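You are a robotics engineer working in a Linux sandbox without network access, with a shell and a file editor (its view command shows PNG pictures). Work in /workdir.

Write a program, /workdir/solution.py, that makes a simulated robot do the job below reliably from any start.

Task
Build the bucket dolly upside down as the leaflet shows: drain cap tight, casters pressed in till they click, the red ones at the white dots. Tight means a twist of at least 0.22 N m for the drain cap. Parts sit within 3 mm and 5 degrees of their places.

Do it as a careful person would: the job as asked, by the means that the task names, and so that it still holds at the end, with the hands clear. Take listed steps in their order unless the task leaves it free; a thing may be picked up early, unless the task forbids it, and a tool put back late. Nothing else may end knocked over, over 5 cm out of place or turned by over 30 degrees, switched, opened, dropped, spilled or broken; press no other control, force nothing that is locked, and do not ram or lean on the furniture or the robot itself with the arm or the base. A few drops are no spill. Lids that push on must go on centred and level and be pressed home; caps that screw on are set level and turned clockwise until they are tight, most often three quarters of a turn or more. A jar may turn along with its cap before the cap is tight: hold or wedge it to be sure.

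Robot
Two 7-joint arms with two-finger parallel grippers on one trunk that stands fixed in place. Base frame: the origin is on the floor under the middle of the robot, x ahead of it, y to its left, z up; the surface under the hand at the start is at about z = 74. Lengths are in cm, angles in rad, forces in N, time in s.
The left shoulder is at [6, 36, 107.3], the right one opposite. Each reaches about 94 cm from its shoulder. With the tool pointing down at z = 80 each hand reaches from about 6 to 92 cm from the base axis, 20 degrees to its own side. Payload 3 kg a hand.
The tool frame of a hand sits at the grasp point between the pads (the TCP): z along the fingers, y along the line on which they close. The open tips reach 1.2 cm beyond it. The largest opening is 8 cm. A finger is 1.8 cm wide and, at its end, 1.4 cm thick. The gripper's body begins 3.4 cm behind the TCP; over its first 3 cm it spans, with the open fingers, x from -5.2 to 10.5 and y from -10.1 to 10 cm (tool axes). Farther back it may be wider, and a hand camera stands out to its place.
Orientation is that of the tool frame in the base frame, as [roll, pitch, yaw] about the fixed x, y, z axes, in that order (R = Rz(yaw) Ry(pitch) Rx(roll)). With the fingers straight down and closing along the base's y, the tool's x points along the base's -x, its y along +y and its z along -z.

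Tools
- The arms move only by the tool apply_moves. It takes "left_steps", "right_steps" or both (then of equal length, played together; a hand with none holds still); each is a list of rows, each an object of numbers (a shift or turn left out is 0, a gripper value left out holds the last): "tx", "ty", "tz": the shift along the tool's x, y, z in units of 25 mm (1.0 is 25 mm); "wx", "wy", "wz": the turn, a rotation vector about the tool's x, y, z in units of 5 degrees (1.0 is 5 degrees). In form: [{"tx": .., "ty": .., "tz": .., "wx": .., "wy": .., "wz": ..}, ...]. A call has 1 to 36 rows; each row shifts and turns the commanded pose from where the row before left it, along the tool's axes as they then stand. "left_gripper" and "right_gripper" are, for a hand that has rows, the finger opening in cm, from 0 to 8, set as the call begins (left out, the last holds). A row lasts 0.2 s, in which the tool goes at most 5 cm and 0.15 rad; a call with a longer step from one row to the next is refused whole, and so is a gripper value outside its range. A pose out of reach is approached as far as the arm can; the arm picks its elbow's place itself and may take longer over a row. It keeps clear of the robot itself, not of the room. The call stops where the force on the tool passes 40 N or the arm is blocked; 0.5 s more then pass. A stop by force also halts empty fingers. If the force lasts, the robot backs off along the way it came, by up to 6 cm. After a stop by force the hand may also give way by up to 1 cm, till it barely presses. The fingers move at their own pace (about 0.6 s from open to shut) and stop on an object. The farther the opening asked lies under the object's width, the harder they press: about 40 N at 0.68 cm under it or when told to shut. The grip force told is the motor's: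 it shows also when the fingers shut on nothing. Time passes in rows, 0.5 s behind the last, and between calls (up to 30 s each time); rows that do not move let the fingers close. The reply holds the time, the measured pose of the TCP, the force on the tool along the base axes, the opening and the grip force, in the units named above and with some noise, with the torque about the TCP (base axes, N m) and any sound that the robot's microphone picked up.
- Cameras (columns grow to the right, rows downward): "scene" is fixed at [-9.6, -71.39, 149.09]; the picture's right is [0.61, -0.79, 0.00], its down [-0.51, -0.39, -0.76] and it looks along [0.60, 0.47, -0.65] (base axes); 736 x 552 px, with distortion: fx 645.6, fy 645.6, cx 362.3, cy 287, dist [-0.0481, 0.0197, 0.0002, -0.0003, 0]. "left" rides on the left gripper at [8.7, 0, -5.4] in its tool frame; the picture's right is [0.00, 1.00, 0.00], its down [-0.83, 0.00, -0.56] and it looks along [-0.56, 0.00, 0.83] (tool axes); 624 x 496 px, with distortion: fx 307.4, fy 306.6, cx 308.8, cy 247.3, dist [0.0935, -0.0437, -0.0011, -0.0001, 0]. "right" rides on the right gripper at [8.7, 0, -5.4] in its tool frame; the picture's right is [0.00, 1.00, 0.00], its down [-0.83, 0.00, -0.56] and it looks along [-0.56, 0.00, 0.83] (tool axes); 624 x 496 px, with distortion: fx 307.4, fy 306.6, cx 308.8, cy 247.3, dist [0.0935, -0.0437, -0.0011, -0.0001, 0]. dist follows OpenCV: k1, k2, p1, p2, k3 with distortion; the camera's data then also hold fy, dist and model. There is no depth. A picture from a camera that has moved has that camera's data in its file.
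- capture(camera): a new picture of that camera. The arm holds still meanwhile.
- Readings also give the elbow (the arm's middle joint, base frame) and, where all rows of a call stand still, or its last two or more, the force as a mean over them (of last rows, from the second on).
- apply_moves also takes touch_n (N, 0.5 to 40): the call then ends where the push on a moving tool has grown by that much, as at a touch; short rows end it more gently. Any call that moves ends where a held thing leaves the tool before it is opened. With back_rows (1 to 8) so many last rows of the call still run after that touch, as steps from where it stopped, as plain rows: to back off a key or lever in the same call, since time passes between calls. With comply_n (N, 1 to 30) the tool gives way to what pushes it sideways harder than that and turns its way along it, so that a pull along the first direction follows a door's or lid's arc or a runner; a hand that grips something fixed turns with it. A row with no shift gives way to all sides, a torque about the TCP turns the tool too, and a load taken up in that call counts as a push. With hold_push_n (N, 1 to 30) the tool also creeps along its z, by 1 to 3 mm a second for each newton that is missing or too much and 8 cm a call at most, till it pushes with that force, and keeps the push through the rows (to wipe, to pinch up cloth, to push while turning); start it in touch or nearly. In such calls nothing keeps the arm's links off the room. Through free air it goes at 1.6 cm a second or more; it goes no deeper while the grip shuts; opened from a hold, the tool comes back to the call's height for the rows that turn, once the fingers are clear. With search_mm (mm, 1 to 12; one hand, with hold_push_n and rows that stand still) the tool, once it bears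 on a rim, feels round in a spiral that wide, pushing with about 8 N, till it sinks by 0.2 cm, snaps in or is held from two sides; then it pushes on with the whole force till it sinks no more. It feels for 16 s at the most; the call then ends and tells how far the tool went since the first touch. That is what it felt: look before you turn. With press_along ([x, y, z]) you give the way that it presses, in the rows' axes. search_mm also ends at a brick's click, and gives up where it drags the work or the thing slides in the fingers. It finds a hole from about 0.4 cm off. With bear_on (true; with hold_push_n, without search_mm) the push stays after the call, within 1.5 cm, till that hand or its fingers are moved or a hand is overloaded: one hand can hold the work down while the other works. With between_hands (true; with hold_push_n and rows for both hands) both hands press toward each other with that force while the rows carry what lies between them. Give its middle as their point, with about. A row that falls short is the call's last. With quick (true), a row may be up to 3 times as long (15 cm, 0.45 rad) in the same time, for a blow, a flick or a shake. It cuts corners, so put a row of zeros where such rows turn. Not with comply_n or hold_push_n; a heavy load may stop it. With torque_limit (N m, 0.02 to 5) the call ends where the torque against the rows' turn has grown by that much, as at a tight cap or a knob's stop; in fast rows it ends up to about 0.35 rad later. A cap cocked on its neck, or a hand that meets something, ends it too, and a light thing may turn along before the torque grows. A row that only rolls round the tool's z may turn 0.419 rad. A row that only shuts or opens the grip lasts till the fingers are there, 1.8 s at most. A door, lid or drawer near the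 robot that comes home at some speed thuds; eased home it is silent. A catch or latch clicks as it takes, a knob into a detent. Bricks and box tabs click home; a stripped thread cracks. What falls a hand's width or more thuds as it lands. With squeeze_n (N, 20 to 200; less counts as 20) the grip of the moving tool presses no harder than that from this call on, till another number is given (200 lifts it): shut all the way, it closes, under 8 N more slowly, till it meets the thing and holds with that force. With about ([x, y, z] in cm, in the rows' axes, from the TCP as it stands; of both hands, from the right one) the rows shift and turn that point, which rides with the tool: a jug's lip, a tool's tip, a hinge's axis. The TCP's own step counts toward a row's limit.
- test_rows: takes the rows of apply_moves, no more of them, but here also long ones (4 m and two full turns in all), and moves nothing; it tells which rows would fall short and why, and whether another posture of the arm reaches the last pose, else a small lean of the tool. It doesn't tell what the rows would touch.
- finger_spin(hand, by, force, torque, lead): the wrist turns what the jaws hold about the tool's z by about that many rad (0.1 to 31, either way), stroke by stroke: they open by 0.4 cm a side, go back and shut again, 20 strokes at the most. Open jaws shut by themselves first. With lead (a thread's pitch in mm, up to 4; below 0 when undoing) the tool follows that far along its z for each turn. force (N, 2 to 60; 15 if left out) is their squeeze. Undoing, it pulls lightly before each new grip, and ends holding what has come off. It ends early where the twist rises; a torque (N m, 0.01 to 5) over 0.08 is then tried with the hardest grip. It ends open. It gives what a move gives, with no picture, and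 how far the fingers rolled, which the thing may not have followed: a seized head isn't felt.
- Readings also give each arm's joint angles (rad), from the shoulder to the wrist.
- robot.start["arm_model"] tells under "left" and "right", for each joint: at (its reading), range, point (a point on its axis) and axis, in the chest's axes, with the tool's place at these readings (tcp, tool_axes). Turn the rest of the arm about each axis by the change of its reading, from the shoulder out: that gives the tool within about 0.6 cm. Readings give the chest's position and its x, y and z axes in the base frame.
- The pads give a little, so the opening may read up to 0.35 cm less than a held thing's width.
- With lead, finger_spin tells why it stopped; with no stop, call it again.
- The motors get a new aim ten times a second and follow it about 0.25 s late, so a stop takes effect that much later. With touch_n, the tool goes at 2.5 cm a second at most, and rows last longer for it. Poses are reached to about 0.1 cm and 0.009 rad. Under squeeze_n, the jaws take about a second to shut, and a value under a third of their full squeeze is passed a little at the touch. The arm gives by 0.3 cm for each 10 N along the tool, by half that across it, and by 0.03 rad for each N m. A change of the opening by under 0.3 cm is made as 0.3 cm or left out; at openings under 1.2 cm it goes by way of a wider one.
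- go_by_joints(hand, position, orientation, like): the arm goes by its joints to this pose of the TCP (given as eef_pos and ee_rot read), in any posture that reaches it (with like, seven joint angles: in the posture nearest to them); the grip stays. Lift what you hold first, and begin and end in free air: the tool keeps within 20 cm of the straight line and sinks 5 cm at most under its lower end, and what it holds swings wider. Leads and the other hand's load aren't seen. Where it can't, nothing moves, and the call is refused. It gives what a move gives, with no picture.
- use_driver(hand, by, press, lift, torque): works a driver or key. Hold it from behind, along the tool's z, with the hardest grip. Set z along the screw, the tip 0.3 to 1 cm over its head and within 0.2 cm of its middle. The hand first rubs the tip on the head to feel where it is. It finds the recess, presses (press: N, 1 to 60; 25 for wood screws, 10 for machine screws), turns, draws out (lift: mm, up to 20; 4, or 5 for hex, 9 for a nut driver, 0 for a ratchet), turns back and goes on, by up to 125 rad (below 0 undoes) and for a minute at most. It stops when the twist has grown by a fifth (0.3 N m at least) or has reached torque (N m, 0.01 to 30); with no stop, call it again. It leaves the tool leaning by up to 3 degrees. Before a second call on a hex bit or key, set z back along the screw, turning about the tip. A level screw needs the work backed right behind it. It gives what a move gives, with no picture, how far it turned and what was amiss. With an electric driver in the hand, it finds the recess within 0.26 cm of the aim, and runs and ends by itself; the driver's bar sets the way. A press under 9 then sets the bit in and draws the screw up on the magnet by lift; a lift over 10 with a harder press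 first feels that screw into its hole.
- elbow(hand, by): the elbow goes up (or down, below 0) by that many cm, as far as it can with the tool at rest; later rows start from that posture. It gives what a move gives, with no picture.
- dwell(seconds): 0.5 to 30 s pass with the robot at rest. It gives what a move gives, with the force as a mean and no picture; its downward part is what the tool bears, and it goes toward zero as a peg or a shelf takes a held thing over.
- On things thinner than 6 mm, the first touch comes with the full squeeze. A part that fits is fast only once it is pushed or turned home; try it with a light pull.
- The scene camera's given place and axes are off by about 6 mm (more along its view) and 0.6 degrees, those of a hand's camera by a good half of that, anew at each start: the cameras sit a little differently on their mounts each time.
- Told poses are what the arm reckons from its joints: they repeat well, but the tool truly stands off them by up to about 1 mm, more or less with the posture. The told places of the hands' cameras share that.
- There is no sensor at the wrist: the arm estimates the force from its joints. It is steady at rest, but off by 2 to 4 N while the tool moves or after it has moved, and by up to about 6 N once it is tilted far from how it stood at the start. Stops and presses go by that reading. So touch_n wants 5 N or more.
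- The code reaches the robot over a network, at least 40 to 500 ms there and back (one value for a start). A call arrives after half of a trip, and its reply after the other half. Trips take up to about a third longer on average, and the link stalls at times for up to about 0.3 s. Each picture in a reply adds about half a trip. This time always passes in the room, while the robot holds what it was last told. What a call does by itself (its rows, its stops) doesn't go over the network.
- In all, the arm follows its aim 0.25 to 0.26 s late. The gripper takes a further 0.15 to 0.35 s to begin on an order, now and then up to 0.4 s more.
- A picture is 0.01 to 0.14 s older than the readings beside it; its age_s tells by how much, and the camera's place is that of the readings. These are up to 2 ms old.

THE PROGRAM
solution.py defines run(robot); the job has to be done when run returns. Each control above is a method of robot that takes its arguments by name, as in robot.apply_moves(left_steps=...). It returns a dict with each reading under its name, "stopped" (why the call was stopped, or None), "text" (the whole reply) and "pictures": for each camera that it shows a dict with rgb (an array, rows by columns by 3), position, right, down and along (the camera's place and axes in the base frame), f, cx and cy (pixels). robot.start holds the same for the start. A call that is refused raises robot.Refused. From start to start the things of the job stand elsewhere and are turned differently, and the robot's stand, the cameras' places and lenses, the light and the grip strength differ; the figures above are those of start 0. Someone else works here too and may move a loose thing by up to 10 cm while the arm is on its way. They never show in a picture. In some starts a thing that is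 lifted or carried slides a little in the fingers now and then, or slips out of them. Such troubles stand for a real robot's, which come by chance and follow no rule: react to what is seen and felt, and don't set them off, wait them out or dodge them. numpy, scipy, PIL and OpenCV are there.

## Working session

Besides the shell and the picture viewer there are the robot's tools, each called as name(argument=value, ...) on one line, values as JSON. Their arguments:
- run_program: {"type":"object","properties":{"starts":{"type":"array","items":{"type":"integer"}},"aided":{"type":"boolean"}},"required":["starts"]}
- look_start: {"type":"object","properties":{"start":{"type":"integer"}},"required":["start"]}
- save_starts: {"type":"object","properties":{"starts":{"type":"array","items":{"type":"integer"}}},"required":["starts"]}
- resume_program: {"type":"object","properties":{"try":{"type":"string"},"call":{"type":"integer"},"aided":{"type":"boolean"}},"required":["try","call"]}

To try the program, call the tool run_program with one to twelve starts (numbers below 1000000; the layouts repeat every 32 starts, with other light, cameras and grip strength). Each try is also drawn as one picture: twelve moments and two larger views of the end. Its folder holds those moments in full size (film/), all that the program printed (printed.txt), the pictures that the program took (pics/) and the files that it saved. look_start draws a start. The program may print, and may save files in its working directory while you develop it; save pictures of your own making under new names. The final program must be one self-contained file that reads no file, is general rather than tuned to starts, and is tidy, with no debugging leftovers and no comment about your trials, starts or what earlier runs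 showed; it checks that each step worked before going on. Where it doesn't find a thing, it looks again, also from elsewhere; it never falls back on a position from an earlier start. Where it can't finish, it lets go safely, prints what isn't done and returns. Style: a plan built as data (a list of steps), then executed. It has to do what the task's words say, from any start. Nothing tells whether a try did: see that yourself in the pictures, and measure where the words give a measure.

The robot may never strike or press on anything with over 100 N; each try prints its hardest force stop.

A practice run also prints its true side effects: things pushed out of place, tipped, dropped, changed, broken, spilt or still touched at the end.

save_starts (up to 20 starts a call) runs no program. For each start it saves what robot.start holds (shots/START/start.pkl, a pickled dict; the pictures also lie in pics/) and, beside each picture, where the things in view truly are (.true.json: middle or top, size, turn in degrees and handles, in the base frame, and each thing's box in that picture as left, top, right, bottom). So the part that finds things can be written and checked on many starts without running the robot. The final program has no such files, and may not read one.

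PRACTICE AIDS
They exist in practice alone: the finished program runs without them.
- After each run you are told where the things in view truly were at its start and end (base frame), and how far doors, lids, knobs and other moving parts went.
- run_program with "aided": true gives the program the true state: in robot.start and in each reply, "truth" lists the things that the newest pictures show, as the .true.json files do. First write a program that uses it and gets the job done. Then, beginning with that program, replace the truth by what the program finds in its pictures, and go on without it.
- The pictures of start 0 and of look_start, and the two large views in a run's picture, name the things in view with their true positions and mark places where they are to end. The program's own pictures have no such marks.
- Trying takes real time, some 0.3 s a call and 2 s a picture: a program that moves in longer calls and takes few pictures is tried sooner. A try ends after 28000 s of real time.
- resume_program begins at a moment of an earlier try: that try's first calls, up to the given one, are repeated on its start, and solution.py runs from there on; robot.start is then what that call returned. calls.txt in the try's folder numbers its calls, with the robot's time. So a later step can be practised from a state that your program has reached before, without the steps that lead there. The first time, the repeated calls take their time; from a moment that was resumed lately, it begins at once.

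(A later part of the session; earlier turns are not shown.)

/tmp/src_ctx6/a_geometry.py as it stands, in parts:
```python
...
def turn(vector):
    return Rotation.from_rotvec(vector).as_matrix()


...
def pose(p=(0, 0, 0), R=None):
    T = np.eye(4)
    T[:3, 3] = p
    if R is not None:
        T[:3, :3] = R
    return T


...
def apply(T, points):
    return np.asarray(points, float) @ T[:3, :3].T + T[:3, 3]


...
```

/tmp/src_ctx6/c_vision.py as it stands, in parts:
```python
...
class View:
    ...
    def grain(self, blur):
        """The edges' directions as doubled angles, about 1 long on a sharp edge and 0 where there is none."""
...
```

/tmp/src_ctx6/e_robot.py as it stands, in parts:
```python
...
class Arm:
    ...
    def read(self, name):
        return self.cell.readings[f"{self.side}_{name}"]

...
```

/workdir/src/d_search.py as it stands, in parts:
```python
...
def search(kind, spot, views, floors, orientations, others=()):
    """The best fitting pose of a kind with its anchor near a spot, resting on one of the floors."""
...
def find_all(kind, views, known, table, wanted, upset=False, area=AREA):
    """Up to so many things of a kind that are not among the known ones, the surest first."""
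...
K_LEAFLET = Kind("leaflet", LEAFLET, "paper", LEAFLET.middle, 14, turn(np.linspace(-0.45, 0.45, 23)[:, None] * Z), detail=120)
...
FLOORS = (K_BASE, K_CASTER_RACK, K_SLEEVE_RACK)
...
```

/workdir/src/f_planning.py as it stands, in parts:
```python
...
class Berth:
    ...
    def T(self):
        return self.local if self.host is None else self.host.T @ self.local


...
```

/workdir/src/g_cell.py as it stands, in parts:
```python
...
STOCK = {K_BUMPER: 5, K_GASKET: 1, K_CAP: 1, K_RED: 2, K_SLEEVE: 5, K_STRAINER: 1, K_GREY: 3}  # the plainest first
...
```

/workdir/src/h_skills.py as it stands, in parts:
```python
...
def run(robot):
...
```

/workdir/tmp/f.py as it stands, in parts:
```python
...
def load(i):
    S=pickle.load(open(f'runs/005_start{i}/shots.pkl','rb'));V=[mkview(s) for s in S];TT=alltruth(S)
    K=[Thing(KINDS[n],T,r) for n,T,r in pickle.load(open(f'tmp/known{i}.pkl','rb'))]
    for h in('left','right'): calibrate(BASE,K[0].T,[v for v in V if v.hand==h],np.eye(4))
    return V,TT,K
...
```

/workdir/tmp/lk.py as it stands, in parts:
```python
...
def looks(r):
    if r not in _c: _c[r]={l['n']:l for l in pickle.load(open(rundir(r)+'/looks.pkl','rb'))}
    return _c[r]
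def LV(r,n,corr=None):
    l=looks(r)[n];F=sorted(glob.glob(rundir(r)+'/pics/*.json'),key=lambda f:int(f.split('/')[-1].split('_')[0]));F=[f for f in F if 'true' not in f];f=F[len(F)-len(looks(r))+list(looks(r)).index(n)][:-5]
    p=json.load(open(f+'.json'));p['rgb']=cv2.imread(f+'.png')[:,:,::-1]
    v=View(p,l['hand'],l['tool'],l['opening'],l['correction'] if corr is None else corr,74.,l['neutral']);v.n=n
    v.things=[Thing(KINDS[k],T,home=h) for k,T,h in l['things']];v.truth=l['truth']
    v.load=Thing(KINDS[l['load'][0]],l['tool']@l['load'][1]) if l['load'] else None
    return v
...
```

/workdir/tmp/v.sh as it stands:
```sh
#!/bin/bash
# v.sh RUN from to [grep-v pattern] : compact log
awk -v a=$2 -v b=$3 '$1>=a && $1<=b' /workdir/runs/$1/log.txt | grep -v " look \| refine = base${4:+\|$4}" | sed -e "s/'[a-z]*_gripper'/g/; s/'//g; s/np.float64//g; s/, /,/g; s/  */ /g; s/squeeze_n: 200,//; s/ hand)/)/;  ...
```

View /workdir/tmp/a.png

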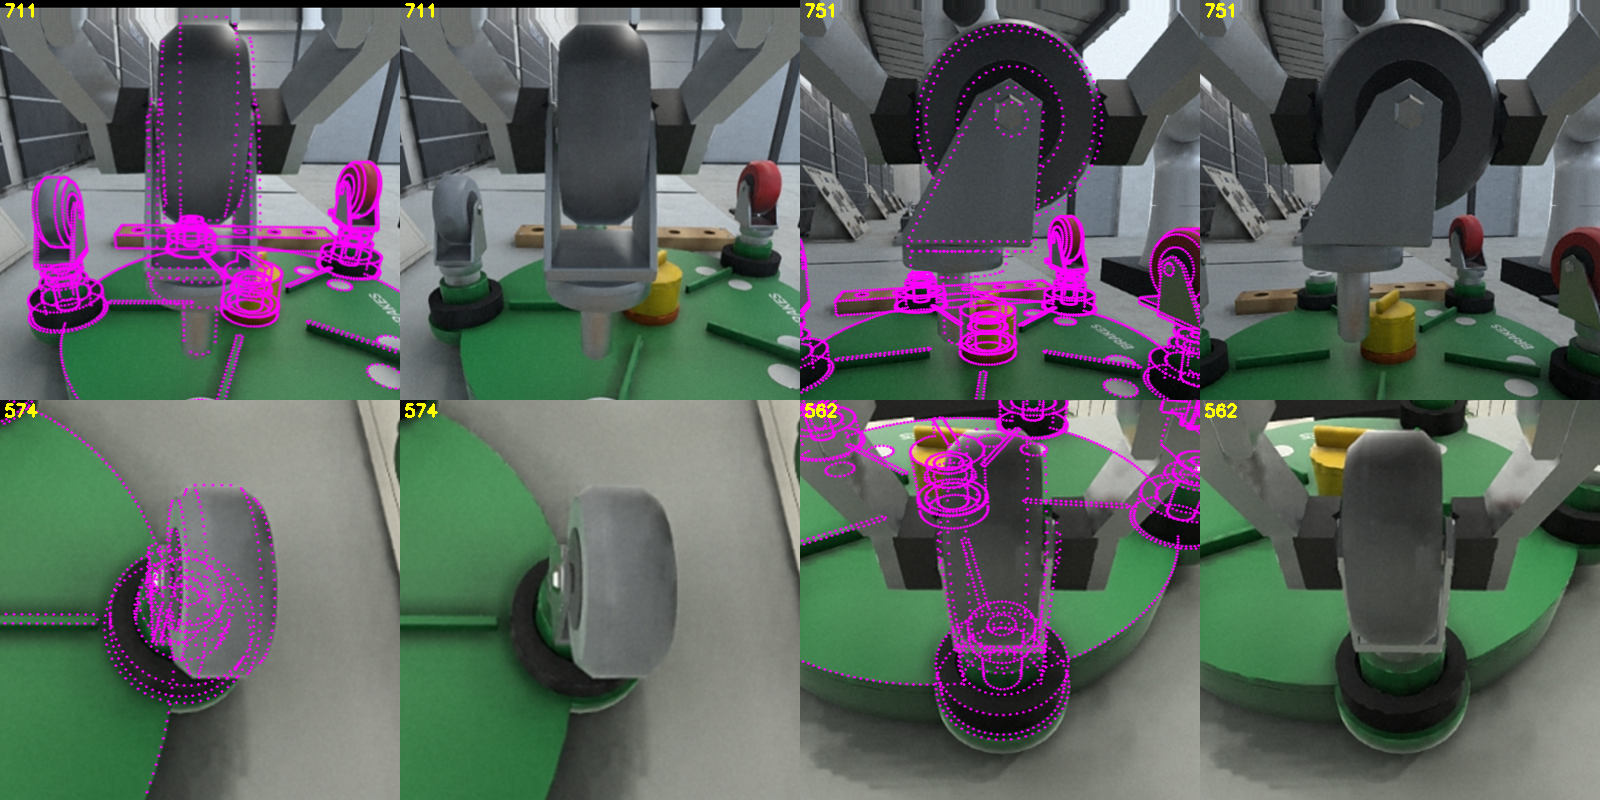

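```bash
cd /workdir && cat > tmp/st.py <<'E'
import sys,re
# per enter: kind, lean, snug rating, truth error, in-tool change, touches
for r in sys.argv[1:]:
    L=open(f'/workdir/runs/{r}/log.txt').read().split('\n');out=[];cur=None;mv=''
    for l in L:
        m=re.match(r'\s*(\d+)\s+(.*)',l)
        if not m: continue
        n,t=m.groups()
        if t.startswith('sighted:'):
            g=re.match(r'sighted: (.*) at .*\] (\w+) cost ([\d.inf]+) w([\d.]+).* lean (\d+),(\d+) -> (\w+)',t);mv=f"{g[1][:5]} {g[2][0]} w{float(g[4]):.1f} {g[5]}/{g[6]} {g[7][:2]}"
            if cur: out.append(cur);cur=None
        if t.startswith(('enter:','set_down:')) and not cur: cur=dict(n=n,mv=mv,s=[],touch=0,go=False)
        if cur:
            if t.startswith('snug') and not cur['go']:
                d=re.search(r'PRIOR d(\[[^\]]*\])',t);cur['s'].append(t[5:10]+(d[1].replace(' ','').replace('0.','.') if d else ''))
            if t.startswith('regard_load ='):
                v=[float(x) for x in re.findall(r'-?[\d.]+',t[23:])]
                if max(map(abs,v[:3]))>.05: cur['s'].append('SLID'+str(v).replace(' ',''))
            if "'touch_n': 7" in t and not cur['go']: cur['touch']+=1
            if '_gripper' in t or 'hold_push' in t: cur['go']=True
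            if t.startswith('MISHAP'): cur['s'].append('!!'+t[-25:]);out.append(cur);cur=None
    if cur: out.append(cur)
    print(r)
    for c in out[:int(__import__('os').environ.get('N',30))]: print(' ',c['n'],c['mv'],'T%d'%c['touch'],*c['s'])
E
N=24 python3 tmp/st.py 019_start0 019_start1 019_start3
```

```text
019_start0
  85 grey  r w7.2 13/13 ta T1
  100 strai r w2.6 0/0 ba T1 r0.54[.11,.03,-.04]
  117 gaske r w0.8 11/11 ba T1 r0.30[.04,-.02,-.08]
  135 drain r w4.2 0/0 ba T1 r0.60
  197 bumpe r w1.1 0/0 ba T1 r0.32[-.06,-.02,-.04]
  217 bumpe r w1.1 0/0 ba T1 r0.30[.02,-.1,-.06] SLID[-0.0,0.0,-0.12,0.0,1.8,0.0]
  236 bumpe r w1.2 11/11 ba T1 r0.24[-.03,-.08,-.08] SLID[0.05,0.0,-0.26,-0.0,0.0,-0.0]
  251 bumpe r w1.2 11/11 ba T1 r0.46[-.04,-.07,.05]
  266 bumpe r w1.2 11/11 ba T2 r0.27[-.09,-.06,-.09]
  288 sleev r w2.5 0/0 ba T56 r0.23[-.06,-.04,-.03] SLID[-0.34,0.0,0.19,0.0,-4.1,-0.0] r0.07[.6,.05,-.34] SLID[0.83,-0.0,-0.75,-0.0,36.4,0.0] !!oes not go into its place
  391 sleev r w2.5 0/0 ba T1 r0.20[-.06,.01,-.07]
  408 sleev l w2.5 0/0 ba T1 r0.18[-.02,.11,-.04]
  424 sleev r w2.5 0/0 ba T1 r0.38[.02,-.06,-.01]
  441 sleev r w2.5 11/11 ba T1 r0.43[-.02,-.01,-.0]
  457 sleev r w2.5 11/11 ba T9 r0.41[.03,-.01,.02]
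  487 red c r w3.0 0/0 ba T1 r0.38[.02,-.12,-.01]
  509 red c l w3.0 14/0 ba T1 r0.37[.04,.01,.13]
  546 grey  r w5.0 45/45 ba T1 r0.65
  2153 grey  r w1.0 0/0 ta T1
  2168 grey  r w5.0 45/45 ba T42 r0.46[-.01,-.02,.03] SLID[0.19,-0.0,-0.04,-0.0,7.1,-0.0] r0.37[-.03,-.1,.01]
019_start1
  62 strai l w2.6 11/11 ba T56 r0.20[.01,-.21,.08] SLID[-0.68,-0.0,0.52,0.0,-2.8,-0.0] r0.18[-.23,-.95,-.54] SLID[0.44,0.0,-0.44,-0.0,-0.4,0.0] !!oes not go into its place
  169 strai l w2.6 0/0 ba T56 r0.20[.03,-.11,-.06] SLID[-1.02,-0.0,0.52,-0.0,-4.1,-0.0] r0.28[1.01,-.6,-.73] SLID[0.23,0.0,-0.22,0.0,2.1,0.0] !!oes not go into its place
  273 strai l w2.6 0/0 ba T1 r0.20[.09,-.21,-.07]
  290 gaske r w0.8 0/0 ba T1 r0.34[.02,-.03,-.02]
  310 drain r w4.2 11/11 ta T1
  324 drain r w4.2 0/0 ba T1 r0.56
  376 bumpe r w1.1 0/0 ba T1 r0.22[-.07,-.08,-.02] SLID[-0.0,0.0,-0.18,0.0,0.8,0.0]
  394 bumpe l w1.1 0/0 ba T9 r0.18[.07,-.05,-.01]
  422 bumpe r w1.1 0/0 ba T1 r0.32[.01,-.06,.0]
  437 bumpe r w1.1 0/0 ba T1 r0.26[.06,-.15,-.03]
  466 bumpe r w1.2 11/11 ba T1 r0.33[.03,-.11,-.03] SLID[0.03,-0.0,-0.17,-0.0,-0.7,-0.0]
  483 sleev l w2.5 0/0 ba T0 r0.15[.04,-.02,.01] !! the fingers as it should
  496 sleev l w2.5 0/0 ba T8 r0.17[.15,-.18,-.04]
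  522 sleev r w2.5 0/0 ba T1 r0.16[.01,.08,.06]
  538 sleev r w2.5 11/11 ba T1 r0.18[.05,.01,-.02]
  555 sleev r w2.5 11/11 ba T1 r0.41[.1,-.03,-.02]
  570 sleev r w2.5 11/11 ba T1 r0.17[.1,.06,.04]
  593 red c l w3.0 0/0 ba T1 r0.22[-.04,-.0,.02]
  619 red c l w1.0 0/0 ta T1
  636 red c l w5.0 45/45 ba T1 r0.37[.01,-.03,.04]
  686 grey  l w3.0 0/0 ba T1 r0.30[.04,-.02,.01]
  708 grey  l w3.0 24/29 ba T0 r0.14 !! the fingers as it should
  733 grey  l w5.0 0/0 ta T1
  748 grey  l w5.0 45/44 ba T0 r0.09 !! the fingers as it should
019_start3
  55 strai r w2.6 11/11 ba T0 !!e is now the measured one
  83 strai r w2.6 0/0 ba T43 r0.37[-.03,.09,-.11] SLID[-0.5,-0.0,0.21,0.0,-2.1,-0.0] r0.26[.57,.43,-.39] SLID[0.19,-0.0,-0.11,-0.0,11.4,-0.0]
  165 gaske r w0.8 0/0 ba T1 r0.72[-.03,.04,.04]
  182 drain r w4.2 0/0 ba T1 r0.56[-.08,.03,-.0]
  244 bumpe r w1.1 0/0 ba T1 r0.46[-.02,.07,.01]
  259 bumpe r w1.1 0/0 ba T1 r0.33[-.04,-.02,.03]
  274 bumpe r w1.2 11/11 ba T2 r0.33[-.17,.01,-.02]
  293 bumpe l w1.1 0/0 ba T1 r0.33[-.12,.01,.02]
  309 bumpe r w1.2 11/11 ba T1 r0.34[-.06,.12,-.05]
  329 sleev l w2.5 0/0 ba T1 r0.19[-.02,-.04,-.01]
  347 sleev r w2.5 0/0 ba T1 r0.12[-.09,.08,.23] SLID[-0.23,0.0,0.35,0.0,-2.7,-0.0]
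  363 sleev r w2.5 11/11 ba T11 r0.25[-.08,.05,-.0]
  394 sleev r w2.5 11/11 ba T1 r0.37[.06,.11,.03]
  411 sleev r w2.5 11/11 ba T12 r0.33[-.1,.06,-.0]
  445 red c r w3.0 1/0 ba T1 r0.42[-.02,.01,.02]
  472 red c l w6.3 0/0 ta T1
  488 red c l w5.0 45/44 ba T1 r0.35[.04,-.03,.01]
  535 grey  l w3.0 0/0 ba T1 r0.25[-.11,-.16,.06]
  570 grey  r w5.0 45/44 ba T0 !!s not reach [58. 12. 91.]
```

```bash
cd /workdir && for r in 019_start0:291 019_start1:65 019_start3:86 019_start3:350; do grep -n "look" runs/${r%:*}/log.txt | awk -v n=${r#*:} '$2>=n-1 && $2<=n+2' | head -2; done; cat > tmp/mul.py <<'E'
import sys,subprocess,cv2,numpy as np
# mul.py "RUN spec spec" "RUN spec" ... -> tmp/a.png, 4 per row
ims=[]
for a in sys.argv[1:]:
    a=a.split();subprocess.run(['python3','/workdir/tmp/lk.py']+a,check=True);im=cv2.imread('/workdir/tmp/a.png')
    t=[im[y:y+400,x:x+400] for y in range(0,im.shape[0],400) for x in range(0,im.shape[1],400)];ims+=t[:len(a)-1]
while len(ims)%4 and len(ims)>4: ims.append(0*ims[0])
cv2.imwrite('/workdir/tmp/a.png',np.vstack([np.hstack(ims[i:i+4]) for i in range(0,len(ims),4)]))
E
export OMP_NUM_THREADS=1; python3 tmp/mul.py "019_start0 291:load:2.5 291:load:2.5:n" "019_start1 65:load:2.5 65:load:2.5:n" "019_start3 86:load:2.5 86:load:2.5:n 350:load:2.5 350:load:2.5:n"
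```

```text
530: 291     look right [ 72.3 -11.7  87.2]
112:  65     look left [58.1  4.1 90.8]
150:  86     look right [52.9 -0.9 86.6]
590: 350     look right [56.9 12.8 87.2]
```

View /workdir/tmp/a.png

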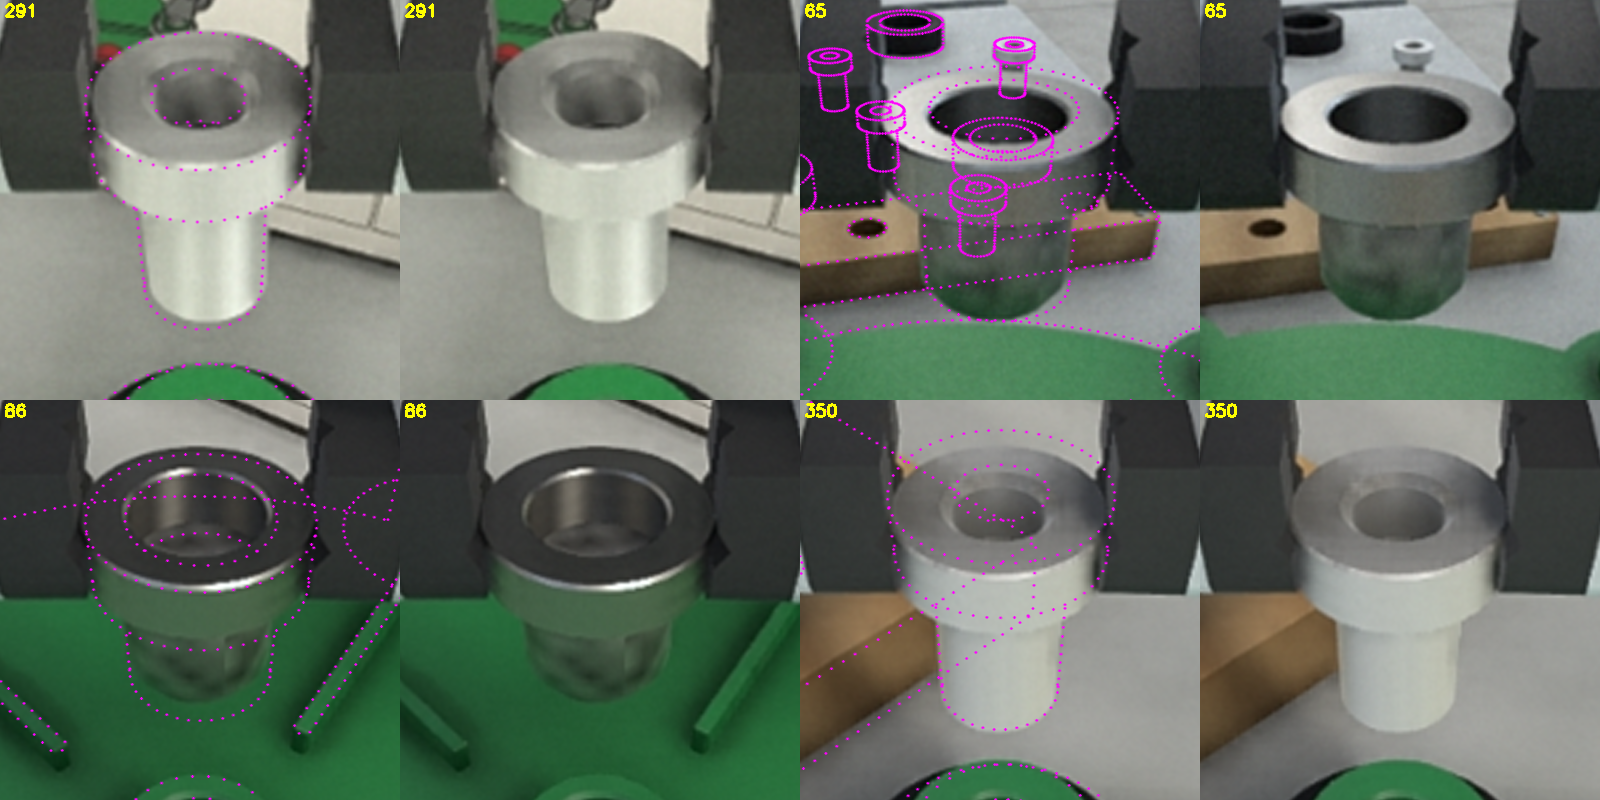

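```bash
cd /workdir && W=230 tmp/v.sh 019_start3 50 62 "refine =\|sighted =\|take:\|enter:\|regard_load:"; echo; W=200 tmp/v.sh 019_start3 343 354 "refine =\|sighted =\|take:\|enter:\|regard_load:"; echo;  W=200 tmp/v.sh 019_start1 912 920 "refine =\|sighted =\|take:\|enter:\|regard_load:"
```

```text
 50 examine = strainer r0.72 [77.41,-20.34,74.0] up[-0.0,0.0,1.0] yaw7.6 TRUTH d[0.01,0.06,-0.04] tilt0 yaw-5.0
 50 find_all = grey caster [35. 16. 76.]r0.57 [42. 43. 76.]r0.55 [59. 25. 79.]r0.45 [32. 55. 75.]r0.34
 50 seek: [(bumper,0),(gasket,0),(drain cap,0),(red caster,0),(sleeve,0),(strainer,0),(grey caster,0)]
 50 lay_out: =====
 50 carry_out: ===== strainer into the drain real 623s cpu 155s
 50 sighted: strainer at [ 77.4 -20.3 75.2] right cost 1.4 w2.61/3.91 lean 11,11 -> base [53. -0.9 77.9]
 51 . r10 {g: 3.91} p[81.41,-20.37,83.33] F[-0.5,-1.5,1.2] Mz0.24 w3.86 t165.1 q[0.0,0.9,0.2,1.4,-0.1,0.7,-0.4] 
 52 locate = True strainer r0.63 [77.41,-20.34,74.0] up[0.0,0.0,1.0] yaw7.6 TRUTH d[0.01,0.06,-0.05] tilt0 yaw-5.0
 53 . r5 {g: 3.91} p[77.43,-20.44,78.07] F[-1.7,-0.7,0.6] Mz0.25 w3.86 t167.3 q[0.0,0.9,0.2,1.6,-0.1,0.5,-0.4] 
 54 . r5 {touch_n: 8} p[77.36,-20.41,76.63] F[-0.5,-1.8,0.9] Mz0.34 w3.86 t169.2 
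 55 . r1 {squeeze_n: 25,g: 0.0} p[77.32,-20.4,76.7] F[-0.3,-1.8,0.7] Mz0.25 w2.57 t170.8 
 56 . r8 {touch_n: 20} p[77.34,-20.47,79.71] F[-1.4,-0.6,0.0] Mz0.37 w2.57 t173.1 
 57 . r16 p[72.02,-16.12,85.16] F[0.7,-0.8,-0.2] Mz0.32 w0.63 t175.2 q[-0.0,0.7,0.3,1.8,-0.1,0.6,-0.6] stopped in row 5 (right): the held thing left the tool 
 57 MISHAP the right hand was stopped on its way: stopped in row 5 (right): the held thing left the tool; the commanded pose is now the measured one
 57 put_away: 
 58 . r3 p[74.55,-19.82,80.04] F[-1.1,0.7,0.3] Mz0.36 w0.0 t176.7 q[-0.0,0.8,0.3,1.7,-0.2,0.6,-0.7] 
 59 . r22 {touch_n: 7} p[74.66,-19.81,77.53] F[-0.8,0.4,2.0] Mz0.15 w0.0 t180.6 stopped in row 15 (right): TOUCH 
 60 . r10 {touch_n: 7} p[74.63,-19.88,77.44] F[-0.4,-0.1,2.5] Mz0.38 w0.0 t182.1 stopped in row 4 (right): TOUCH 
 61 . r1 {g: 1.93} p[74.59,-19.79,77.46] F[-0.3,-0.1,1.8] Mz0.34 w1.91 t183.4 
 62 . r5 p[74.56,-19.83,80.89] F[-0.8,-0.4,1.3] Mz-0.01 w1.91 t185.1 q[-0.0,0.8,0.3,1.7,-0.2,0.6,-0.7] 
 62 carry_out: ===== strainer into the drain real 646s cpu 156s
 62 sighted: strainer at [ 74.6 -19.8 76. ] right cost 1.3 w2.61/3.91 lean 9,11 -> base [53. -0.9 77.9]

 343 . r9 {g: 3.79} p[60.69,-40.03,83.26] F[0.2,-0.8,0.3] Mz0.51 w3.73 t740.0 q[0.0,0.4,-0.1,2.2,0.1,0.5,-0.2] 
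 344 locate = True sleeve r0.77 [60.8,-40.21,74.0] up[0.0,-0.0,1.0] yaw3.0 TRUTH d[0.01,0.09,-0.01] tilt0 yaw77.0
 345 . r4 {g: 3.79} p[60.93,-40.22,78.82] F[0.0,-1.3,-0.1] Mz0.38 w3.73 t742.1 q[0.0,0.5,-0.1,2.2,0.1,0.4,-0.2] 
 346 . r6 {touch_n: 8} p[60.89,-40.29,77.2] F[-0.3,-0.8,0.4] Mz0.18 w3.73 t744.0 
 347 . r1 {g: 0.0} p[60.88,-40.28,77.2] F[-0.3,-0.9,0.5] Mz0.19 w2.31 t745.3 
 348 . r8 {touch_n: 20} p[60.88,-40.33,80.21] F[-0.3,-0.8,-0.6] Mz0.22 w2.31 t747.6 
 349 . r15 p[57.01,12.8,87.14] F[0.5,-1.2,0.0] Mz0.27 w2.31 t751.6 q[0.6,0.7,0.2,1.5,-0.2,0.9,0.1] 
 350 snug r0.12 moved [-0. 0. 0.] yaw -0.0 TRUTH d[-0.09,0.09,0.23] tilt0 yaw118.0 PRIOR d[-0.09,0.08,0.23] t
 350 regard_load = in tool: d[-0.23 0. 0.35] [ 0. -2.7 -0. ]
 350 refit = [52.56,-0.65,74.0] up[-0.0,-0.0,1.0] yaw0.0 s0.75
 350 aim = [56.87,12.78,81.56] up[-0.03,-0.03,-1.0] yaw-135.0
 351 . r4 p[57.0,12.71,84.86] F[0.3,-1.1,0.8] Mz0.25 w2.31 t753.6 q[0.6,0.8,0.2,1.5,-0.2,0.9,0.1] 
 352 . r1 p[56.93,12.8,84.92] F[0.4,-1.4,0.7] Mz0.22 w2.31 t754.5 
 353 . r24 {touch_n: 7} p[56.97,12.84,81.53] F[-1.2,-2.7,4.6] Mz0.25 w2.31 t760.0 
 354 . r1 p[56.97,12.84,81.53] F[-0.4,-1.9,2.8] Mz0.27 w2.31 t760.9 

 912 . l3 {g: 6.3} p[37.43,-23.15,81.83] F[3.4,-2.5,1.5] Mz0.39 w6.33 t1970.2 q[0.7,0.8,0.5,1.8,-1.6,1.0,-0.9] 
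 913 locate = True grey caster r0.71 [49.69,-27.48,75.5] up[-1.0,0.02,-0.0] yaw-91.3 TRUTH d[0.12,-0.05,-0.0] tilt91 yaw-91.0
 914 . l5 {g: 6.3} p[43.03,-28.82,78.5] F[2.4,-2.9,1.6] Mz0.28 w6.33 t1973.1 q[0.8,1.0,0.5,1.4,-1.6,1.0,-1.0] 
 915 . l9 {touch_n: 8} p[43.0,-28.82,75.81] F[2.3,-2.4,2.2] Mz0.25 w6.33 t1975.7 
 916 . l1 {g: 0.0} p[43.0,-28.82,75.83] F[2.3,-2.2,2.1] Mz0.25 w4.93 t1977.4 
 917 . l8 {touch_n: 20} p[43.07,-28.87,78.86] F[2.1,-3.6,-1.0] Mz0.37 w4.93 t1979.9 
 918 . l28 p[43.04,-28.84,89.83] F[2.4,-2.5,1.9] Mz0.28 w0.0 t1981.5 q[0.7,0.8,0.6,1.5,-1.5,1.1,-1.2] stopped in row 3 (left): the held thing left the tool 
 918 MISHAP the left hand was stopped on its way: stopped in row 3 (left): the held thing left the tool; the commanded pose is now the measured one
 918 carry_out: ===== grey caster into socket 2 real 2556s cpu 246s
 918 seek: [(grey caster,1)]
 919 . l6 {g: 8.0} p[49.04,-28.66,96.68] F[0.8,-0.9,-0.1] Mz0.12 w7.94 t1983.9 q[0.5,0.9,0.8,1.2,-0.9,1.2,-1.7] 
```

```bash
cd /workdir && W=250 tmp/v.sh 019_start3 551 583 "refine =\|sighted =\|take:\|enter:\|regard_load:"
```

```text
 551 refit = [52.51,-0.89,74.0] up[0.0,0.0,1.0] yaw0.1 s0.70
 551 snug r0.52 moved [-0.02 -0. 0. ] yaw 0.7 TRUTH d[0.01,-0.14,-0.1] tilt0 yaw-90.0 PRIOR d[0.01,-0.14,-0.11] 
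 551 seated = True
 551 carry_out: ===== grey caster into socket 2 real 1801s cpu 213s
 551 sighted: grey caster at [34.7 16.5 75.5] right cost 13.5 w5.00/6.30 lean 45,44 -> base [56.9 12.6 78.5]
 552 . l17 p[56.04,60.07,109.92] F[-1.3,-2.7,-1.1] Mz-0.1 w4.29 t1123.5 q[-0.4,0.0,-0.0,2.0,-0.0,1.1,-0.4] 
 553 . r27 {g: 6.3} p[34.3,16.56,91.84] F[0.1,-0.3,-0.2] Mz0.13 w6.3 t1128.7 q[0.7,0.7,0.7,1.6,-0.9,1.7,-0.4] right hand OOR: row 22 (row 22: the arm would meet the other arm; short by 2.1 cm and 0.052 rad) 
 554 . r4 {g: 6.3} p[33.75,18.52,81.75] F[0.3,0.8,-1.3] Mz-0.06 w6.3 t1130.7 q[0.8,1.0,0.7,1.4,-1.1,1.7,-0.4] 
 556 . r3 {g: 6.3} p[30.81,21.53,81.82] F[0.7,0.2,0.1] Mz-0.12 w6.3 t1133.9 q[1.7,1.0,-0.5,1.4,-0.2,1.4,-0.8] right hand OOR: row 2 (row 2: the arm would meet the other arm; short by 3.9 cm and 0.0 rad) 
 557 . r2 {g: 6.3} p[30.83,21.51,81.82] F[0.5,0.1,0.2] Mz-0.11 w6.3 t1134.9 right hand OOR: row 1 (row 1: the arm would meet the other arm; short by 3.8 cm and 0.0 rad) 
 558 . r2 {g: 6.3} p[30.83,21.51,81.82] F[0.6,0.0,0.1] Mz-0.1 w6.3 t1135.9 right hand OOR: row 1 (row 1: the arm would meet the other arm; short by 3.9 cm and 0.0 rad) 
 558 MISHAP the right hand does not reach [28. 24. 82.]
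 558 carry_out: ===== grey caster into socket 2 real 1814s cpu 215s
 558 sighted: grey caster at [34.7 16.5 75.5] right cost 13.5 w5.00/6.30 lean 45,44 -> base [56.9 12.6 78.5]
 559 . r2 {g: 6.3} p[33.72,18.48,81.73] F[0.3,0.1,-0.8] Mz0.06 w6.3 t1138.3 
 561 . r3 {g: 6.3} p[28.24,18.65,81.68] F[0.5,0.4,-0.1] Mz0.12 w6.3 t1140.0 q[1.7,0.9,-0.5,1.6,-0.2,1.3,-0.7] right hand OOR: row 2 (row 2: the arm would meet the other arm; short by 2.5 cm and 0.0 rad) 
 562 . r2 {g: 6.3} p[28.26,18.63,81.67] F[0.4,0.5,-0.1] Mz0.17 w6.3 t1141.0 right hand OOR: row 1 (row 1: the arm would meet the other arm; short by 2.5 cm and 0.0 rad) 
 563 . r2 {g: 6.3} p[28.26,18.63,81.67] F[0.3,0.5,-0.1] Mz0.14 w6.3 t1142.0 right hand OOR: row 1 (row 1: the arm would meet the other arm; short by 2.5 cm and 0.0 rad) 
 563 MISHAP the right hand does not reach [26. 19. 82.]
 563 carry_out: ===== grey caster into socket 2 real 1821s cpu 217s
 563 sighted: grey caster at [34.7 16.5 75.5] right cost 13.5 w5.00/6.30 lean 45,44 -> base [56.9 12.6 78.5]
 564 . r3 {g: 6.3} p[33.69,18.5,81.78] F[-0.9,-0.3,-1.2] Mz0.21 w6.3 t1144.5 q[1.7,0.9,-0.5,1.5,-0.2,1.3,-0.8] 
 566 . r3 {g: 6.3} p[39.39,24.24,81.71] F[0.6,0.6,-0.9] Mz0.04 w6.3 t1146.4 q[1.5,1.2,-0.5,1.0,-0.2,1.5,-0.9] 
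 567 locate = True grey caster r0.68 [35.91,12.18,75.5] up[-0.53,0.85,-0.0] yaw31.7 TRUTH d[-0.05,0.13,-0.0] tilt91 yaw32.0
 568 . r5 {g: 6.3} p[33.73,18.69,78.35] F[0.8,0.0,-0.3] Mz0.16 w6.3 t1148.8 q[1.6,1.0,-0.5,1.5,-0.2,1.3,-0.8] 
 569 . r9 {touch_n: 8} p[33.72,18.77,75.73] F[0.3,0.7,0.8] Mz0.26 w6.3 t1151.3 
 570 . r1 {g: 0.0} p[33.71,18.77,75.73] F[0.5,0.8,0.7] Mz0.26 w4.92 t1153.1 
 571 . r8 {touch_n: 20} p[33.69,18.8,78.8] F[-0.2,0.3,-0.6] Mz0.2 w4.92 t1155.4 
 572 . r21 p[33.62,18.76,85.42] F[0.1,0.6,-1.3] Mz0.12 w4.92 t1157.6 q[2.0,1.2,-1.0,1.5,0.3,1.4,-1.1] right hand OOR: row 3 (row 3: the arm would meet the other arm; short by 3.4 cm and 0.0 rad) 
 573 . r19 p[33.62,18.75,85.51] F[0.2,0.4,-1.3] Mz0.09 w4.92 t1158.6 q[2.0,1.2,-1.0,1.5,0.3,1.4,-1.1] right hand OOR: row 1 (row 1: the arm would meet the other arm; short by 3.5 cm and 0.0 rad) 
 574 . r19 p[33.62,18.75,85.5] F[0.1,0.4,-1.3] Mz0.07 w4.92 t1159.6 q[2.0,1.2,-1.0,1.5,0.3,1.4,-1.1] right hand OOR: row 1 (row 1: the arm would meet the other arm; short by 3.4 cm and 0.0 rad) 
 574 MISHAP the right hand does not reach [58. 12. 91.]
 574 put_away: 
 575 . r36 p[33.62,18.75,85.5] F[0.2,0.4,-1.2] Mz0.07 w4.92 t1160.6 q[2.0,1.2,-1.0,1.5,0.3,1.4,-1.1] right hand OOR: row 1 (row 1: the arm would meet the other arm; short by 4.0 cm and 0.0 rad) 
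 576 . r13 p[32.54,19.47,84.7] F[1.1,-0.4,-0.6] Mz0.03 w4.92 t1161.7 q[2.0,1.2,-1.0,1.4,0.3,1.4,-1.0] right hand OOR: row 2 (row 2: the arm would meet the other arm; short by 1.3 cm and 0.105 rad) 
 577 . r36 p[32.55,19.46,84.7] F[1.1,-0.4,-0.6] Mz0.04 w4.92 t1162.7 q[2.0,1.2,-1.0,1.4,0.3,1.4,-1.0] right hand OOR: row 1 (row 1: the arm would meet the other arm; short by 3.1 cm and 0.0 rad) 
 578 . r14 p[32.55,19.46,84.7] F[1.2,-0.3,-0.6] Mz0.03 w4.92 t1163.5 q[2.0,1.2,-1.0,1.4,0.3,1.4,-1.0] right hand OOR: row 1 (row 1: the arm would meet the other arm; short by 1.4 cm and 0.105 rad) 
 579 . r36 p[32.55,19.46,84.7] F[1.1,-0.4,-0.6] Mz0.05 w4.92 t1164.5 q[2.0,1.2,-1.0,1.4,0.3,1.4,-1.0] right hand OOR: row 1 (row 1: the arm would meet the other arm; short by 3.1 cm and 0.0 rad) 
 580 . r14 p[32.55,19.46,84.7] F[1.2,-0.4,-0.6] Mz0.03 w4.92 t1165.4 q[2.0,1.2,-1.0,1.4,0.3,1.4,-1.0] right hand OOR: row 1 (row 1: the arm would meet the other arm; short by 1.4 cm and 0.105 rad) 
 580 MISHAP the right hand does not reach [ 74. -20. 79.]
 580 put_away: 
 581 . r36 p[32.55,19.46,84.7] F[1.1,-0.3,-0.5] Mz0.05 w4.92 t1166.6 q[2.0,1.2,-1.0,1.4,0.3,1.4,-1.0] right hand OOR: row 1 (row 1: the arm would meet the other arm; short by 4.2 cm and 0.0 rad) 
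 582 . r9 p[32.55,19.46,84.7] F[1.2,-0.3,-0.6] Mz0.03 w4.92 t1167.4 q[2.0,1.2,-1.0,1.4,0.3,1.4,-1.0] right hand OOR: row 1 (row 1: the arm would meet the other arm; short by 1.6 cm and 0.105 rad) 
 583 . r36 p[32.55,19.46,84.7] F[1.1,-0.3,-0.6] Mz0.03 w4.92 t1168.4 q[2.0,1.2,-1.0,1.4,0.3,1.4,-1.0] right hand OOR: row 1 (row 1: the arm would meet the other arm; short by 4.2 cm and 0.0 rad) 
```

```bash
cd /workdir && W=150 tmp/v.sh 019_start3 364 389 "refine =\|sighted =\|take:\|enter:\|regard_load"; grep -h "would meet" runs/01[6-9]*/log.txt | grep -o "[lr][0-9]* .*p\[[^]]*\]\|would meet [a-z ]*" | paste - - | sed 's/{.*}//' | awk '{$1=substr($1,1,1); print}' | sort | uniq -c | sort -rn | head -12
```

```text
 364 . r8 {touch_n: 20} p[55.18,-29.69,80.5] F[-0.7,-1.9,0.0] Mz0.15 w2.38 t776.6 
 365 . r12 p[44.15,5.01,87.28] F[-0.3,-1.1,0.3] Mz0.4 w2.38 t780.0 q[0.6,0.4,0.2,2.0,-0.1,0.9,0.1] 
 366 snug r0.25 moved [-0. 0.01 0. ] yaw -0.0 TRUTH d[-0.08,0.06,0.0] tilt1 yaw127.0 PRIOR d[-0.08,0.05,-0.0] t
 366 refit = [52.51,-0.7,74.0] up[-0.0,-0.0,1.0] yaw0.3 s0.82
 366 aim = [41.14,7.75,81.48] up[-0.14,-0.14,-0.98] yaw-134.7
 367 . r5 p[41.21,7.64,84.72] F[-0.2,-0.7,-1.0] Mz0.09 w2.38 t782.3 q[0.6,0.5,0.3,2.0,-0.1,0.9,0.2] 
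 368 . r1 p[41.18,7.73,84.85] F[-0.5,-0.7,-1.5] Mz0.11 w2.38 t783.2 
 369 . r24 {touch_n: 7} p[41.24,7.77,83.54] F[-0.4,-0.5,-0.1] Mz0.37 w2.38 t786.0 stopped in row 10 (right): TOUCH 
 370 . r16 {touch_n: 7} p[41.23,7.77,83.53] F[-0.1,-0.7,-0.3] Mz0.26 w2.38 t787.4 stopped in row 3 (right): TOUCH 
 371 . r3 p[41.4,7.71,84.15] F[-0.6,-0.7,-1.3] Mz0.42 w2.38 t788.7 q[0.6,0.5,0.3,2.0,-0.1,0.9,0.2] 
 372 . r20 {touch_n: 7} p[41.42,7.76,83.66] F[-0.3,-0.6,0.3] Mz0.38 w2.38 t790.6 stopped in row 6 (right): TOUCH 
 373 . r16 {touch_n: 7} p[41.4,7.76,83.66] F[0.0,-1.0,0.1] Mz0.39 w2.38 t792.0 stopped in row 3 (right): TOUCH 
 374 . r3 p[41.29,7.82,84.24] F[-0.6,-1.4,-0.2] Mz0.34 w2.38 t793.2 q[0.6,0.5,0.3,2.0,-0.1,0.9,0.2] 
 375 . r20 {touch_n: 7} p[41.28,7.8,83.58] F[-1.1,-2.3,0.1] Mz0.37 w2.38 t795.4 stopped in row 7 (right): TOUCH 
 376 . r16 {touch_n: 7} p[41.27,7.79,83.57] F[-0.7,-2.2,0.0] Mz0.38 w2.38 t796.9 stopped in row 4 (right): TOUCH 
 377 . r3 p[41.12,7.92,84.13] F[-0.3,-1.4,0.1] Mz0.37 w2.38 t798.1 q[0.6,0.5,0.3,2.0,-0.1,0.8,0.2] 
 378 . r20 {touch_n: 7} p[41.15,7.97,83.64] F[-0.1,-1.5,0.5] Mz0.37 w2.38 t800.2 stopped in row 7 (right): TOUCH 
 379 . r16 {touch_n: 7} p[41.18,7.94,83.65] F[-0.4,-1.1,0.4] Mz0.43 w2.38 t801.7 stopped in row 4 (right): TOUCH 
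 380 . r3 p[41.01,7.68,84.24] F[-0.8,-0.1,-0.3] Mz0.25 w2.38 t803.0 q[0.6,0.5,0.3,2.0,-0.1,0.8,0.2] 
 381 . r20 {touch_n: 7} p[41.16,7.68,83.44] F[-0.6,-0.5,0.5] Mz0.38 w2.38 t805.4 stopped in row 8 (right): TOUCH 
 382 . r15 {touch_n: 7} p[41.11,7.71,83.42] F[-0.6,-0.8,-0.1] Mz0.27 w2.38 t806.9 stopped in row 4 (right): TOUCH 
 383 . r3 p[41.02,7.56,84.03] F[-1.0,-1.3,-0.1] Mz0.17 w2.38 t808.2 q[0.6,0.5,0.3,2.0,-0.1,0.8,0.2] 
 384 . r19 {touch_n: 7} p[41.11,7.63,81.58] F[-2.2,-4.1,4.6] Mz0.22 w2.38 t812.7 
 385 . r1 p[41.11,7.63,81.58] F[-2.1,-4.2,4.7] Mz0.2 w2.38 t813.6 
 386 . r1 {g: 3.79} p[41.1,7.62,81.58] F[-0.7,-2.3,-0.4] Mz0.22 w3.8 t815.3 
 387 . r5 p[41.09,7.6,84.92] F[-0.3,-1.6,-0.9] Mz0.24 w3.8 t817.0 q[0.6,0.5,0.3,2.0,-0.1,0.9,0.2] 
 388 . r3 p[46.76,13.32,87.89] F[0.3,-0.5,0.5] Mz0.13 w3.8 t818.6 q[0.7,0.6,0.3,1.7,-0.1,1.1,0.2] 
 389 refit = [52.44,-0.68,74.0] up[-0.0,-0.0,1.0] yaw0.4 s0.84
 389 snug r0.56 moved [ 0.01 -0.02 0. ] yaw 0.1 TRUTH d[0.01,0.17,-0.06] tilt0 yaw127.0 PRIOR d[0.0,0.2,-0.06] til
 389 seated = True
 389 carry_out: ===== sleeve into socket 4 real 1310s cpu 198s
 389 sighted: sleeve at [ 44.7 -45.6 75.5] right cost 1.4 w2.49/3.79 lean 11,11 -> base [41. -9.1 77.9]
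     28 r p[32.55, 19.46, 84.7] would meet the other arm
      2 r p[33.62, 18.75, 85.5] would meet the other arm
      2 r p[30.83, 21.51, 81.82] would meet the other arm
      2 r p[28.26, 18.63, 81.67] would meet the other arm
      1 r p[34.3, 16.56, 91.84] would meet the other arm
      1 r p[33.62, 18.76, 85.42] would meet the other arm
      1 r p[33.62, 18.75, 85.51] would meet the other arm
      1 r p[32.54, 19.47, 84.7] would meet the other arm
      1 r p[30.81, 21.53, 81.82] would meet the other arm
      1 r p[28.24, 18.65, 81.68] would meet the other arm
```

```bash
cd /workdir && cat > tmp/meet.py <<'E'
import sys; sys.path.insert(0,'tmp')
from lk import *
st=pickle.load(open('shots/3/start.pkl','rb'));M=st['arm_model']
J=M['right'];print(J.keys() if isinstance(J,dict) else J[0])
def fk(side,q):
    m=M[side];js=m['joints'] if 'joints' in m else m;T=pose();P=[]
    for j,a in zip(js,q):
        p=np.array(j['point'],float);P.append(apply(T,p));R=turn(np.array(j['axis'])*(a-j['at']));T=T@pose(p-R@p,R)
    return np.array(P+[apply(T,m['tcp'])])+st['chest position']
R=looks('019_start3')[565]['tool'][:3,:3];print(R[:,2])
for p,q in(((33.62,18.75,85.5),[2.0,1.2,-1.0,1.5,0.3,1.4,-1.1]),((30.83,21.51,81.82),[1.7,1.0,-0.5,1.4,-0.2,1.4,-0.8]),((28.26,18.63,81.67),[1.7,0.9,-0.5,1.6,-0.2,1.3,-0.7]),((34.3,16.56,91.84),[0.7,0.7,0.7,1.6,-0.9,1.7,-0.4]),((39.39,24.24,81.71),[1.5,1.2,-0.5,1.0,-0.2,1.5,-0.9])):
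    P=fk('right',q);print(p,'elbow',P[3].round(),'wrist',P[5].round(),'j7',P[6].round(),'tcp',P[7].round(),'back',(p-20.7*R[:,2]).round())
print(fk('left',[-0.4,0.0,-0.0,2.0,-0.0,1.1,-0.4]).round())
E
OMP_NUM_THREADS=1 python3 tmp/meet.py
```

```text
dict_keys(['at', 'range', 'point', 'axis', 'slides', 'tcp', 'tool_axes'])
[ 0.37 -0.6  -0.71]Traceback (most recent call last):
  File "/workdir/tmp/meet.py", line 12, in <module>
    P=fk('right',q);print(p,'elbow',P[3].round(),'wrist',P[5].round(),'j7',P[6].round(),'tcp',P[7].round(),'back',(p-20.7*R[:,2]).round())
  File "/workdir/tmp/meet.py", line 8, in fk
    p=np.array(j['point'],float);P.append(apply(T,p));R=turn(np.array(j['axis'])*(a-j['at']));T=T@pose(p-R@p,R)
               ~^^^^^^^^^
TypeError: string indices must be integers, not 'str'
```

```bash
cd /workdir && sed -i "s/js=m\['joints'\] if 'joints' in m else m;/js=[dict(point=a,axis=b,at=c) for a,b,c in zip(m['point'],m['axis'],m['at'])];/" tmp/meet.py && OMP_NUM_THREADS=1 python3 tmp/meet.py
```

```text
dict_keys(['at', 'range', 'point', 'axis', 'slides', 'tcp', 'tool_axes'])
[ 0.37 -0.6  -0.71]
(33.62, 18.75, 85.5) elbow [ -1.  -5. 115.] wrist [ 21.  24. 100.] j7 [30. 24. 89.] tcp [33. 17. 82.] back [ 26.  31. 100.]
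(30.83, 21.51, 81.82) elbow [  6.  -5. 118.] wrist [20. 26. 99.] j7 [27. 27. 88.] tcp [31. 20. 81.] back [23. 34. 97.]
(28.26, 18.63, 81.67) elbow [  6.  -6. 121.] wrist [21. 22. 99.] j7 [28. 22. 87.] tcp [32. 16. 80.] back [21. 31. 96.]
(34.3, 16.56, 91.84) elbow [ 22. -16. 127.] wrist [ 27.  21. 114.] j7 [ 31.  21. 101.] tcp [35. 16. 94.] back [ 27.  29. 107.]
(39.39, 24.24, 81.71) elbow [ 12.  -4. 112.] wrist [28. 29. 99.] j7 [36. 30. 88.] tcp [40. 24. 81.] back [32. 37. 96.]
[[  6.  36. 107.]
 [  6.  36. 107.]
 [  6.  36. 139.]
 [ 14.  39. 139.]
 [ 49.  54. 130.]
 [ 49.  54. 130.]
 [ 57.  58. 120.]
 [ 58.  58. 110.]]
```

```bash
cd /workdir && W=170 tmp/v.sh 019_start1 447 454 "refine =\|sighted =\|take:\|enter:\|regard_load"; grep -h "heard: snap" runs/019*/log.txt | grep -o "F\[[^]]*\]" | tr '\n' ' '; cat > tmp/mem.py <<'E'
import sys,resource; sys.path.insert(0,'tmp')
from lk import *
rss=lambda: resource.getrusage(0).ru_maxrss//1000
print(rss());r='019_start2';N=list(looks(r));V=[LV(r,n) for n in N[:20]];print(rss());t0=time.time()
known=[t for t in LV(r,N[-1]).things if t.kind in FLOORS+(K_LEAFLET,)]
for k,n in STOCK.items():
    F=find_all(k,V[:8]+V[8::3],known,74.,n+2);known+=F[:n];print(k.name,np.array([f.rating for f in F]),rss(),round(time.time()-t0))
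for v in V:
    for b in(1,2,4,8):v.grain(b)
print(rss())
E
OMP_NUM_THREADS=1 python3 tmp/mem.py
```

```text
 447 refit = [58.26,4.2,74.0] up[0.0,0.0,1.0] yaw2.0 s0.87
 447 snug r0.68 moved [0.01 0.01 0. ] yaw 0.0 TRUTH d[-0.02,-0.13,0.01] tilt0 yaw-42.0 PRIOR d[-0.03,-0.14,0.01] 
 447 seated = True
 447 carry_out: ===== bumper over socket 5 real 1395s cpu 161s
 447 sighted: bumper at [ 48.7 -48.6 74.8] right cost 2.2 w1.19/2.49 lean 11,11 -> base [63.1 -9.1 77.5]
 448 . r23 {g: 2.49} p[49.38,-46.65,81.81] F[1.2,-0.7,-0.7] Mz0.05 w2.42 t960.8 q[-0.2,0.3,-0.0,2.4,0.0,0.6,0.0] 
 449 locate = True bumper r0.76 [48.76,-48.55,74.0] up[0.0,-0.0,1.0] yaw13.1 TRUTH d[0.06,-0.15,-0.04] tilt0 yaw-53.0
 450 . r4 {g: 2.49} p[49.56,-46.52,77.41] F[3.5,0.0,-1.4] Mz-0.01 w2.42 t963.0 q[-0.2,0.4,-0.0,2.4,0.0,0.5,0.0] 
 451 . r5 {touch_n: 8} p[49.58,-46.61,75.98] F[2.5,-1.3,-0.8] Mz0.03 w2.42 t964.8 
 452 . r1 {g: 0.0} p[49.56,-46.61,75.97] F[2.5,-1.3,-0.8] Mz0.03 w0.0 t966.2 
 453 . r1 {g: 2.49} p[49.56,-46.61,75.97] F[2.4,-1.3,-0.8] Mz0.02 w2.48 t967.4 
 453 MISHAP the grasp of a bumper failed
 453 carry_out: ===== bumper over socket 5 real 1404s cpu 161s
 453 sighted: bumper at [ 48.8 -48.5 74.8] right cost 2.2 w1.19/2.49 lean 11,11 -> base [63.1 -9.1 77.5]
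 454 . r5 {g: 2.49} p[48.3,-50.61,81.94] F[2.6,-0.4,-1.0] Mz0.03 w2.48 t969.4 q[-0.3,0.3,-0.1,2.4,0.0,0.6,-0.1] 
F[-5.9, -5.1, 23.8] F[-2.7, 9.1, 24.5] F[-3.6, -4.1, 21.6] F[-6.2, 4.6, 22.1] F[-2.5, -6.9, 18.1] F[-3.4, 1.6, 15.6] F[-6.0, -9.4, 27.1] F[-3.2, 1.9, 17.3] F[-5.4, 1.1, 18.7] 84
473
bumper [0.75 0.68 0.67 0.64 0.41] 604 3
gasket [0.72] 625 3
drain cap [0.67] 641 4
red caster [0.44 0.32] 715 10
sleeve [0.76 0.67 0.62 0.49 0.39] 760 15
strainer [0.46] 781 21
grey caster [0.5  0.37 0.31] 805 33
1030
```

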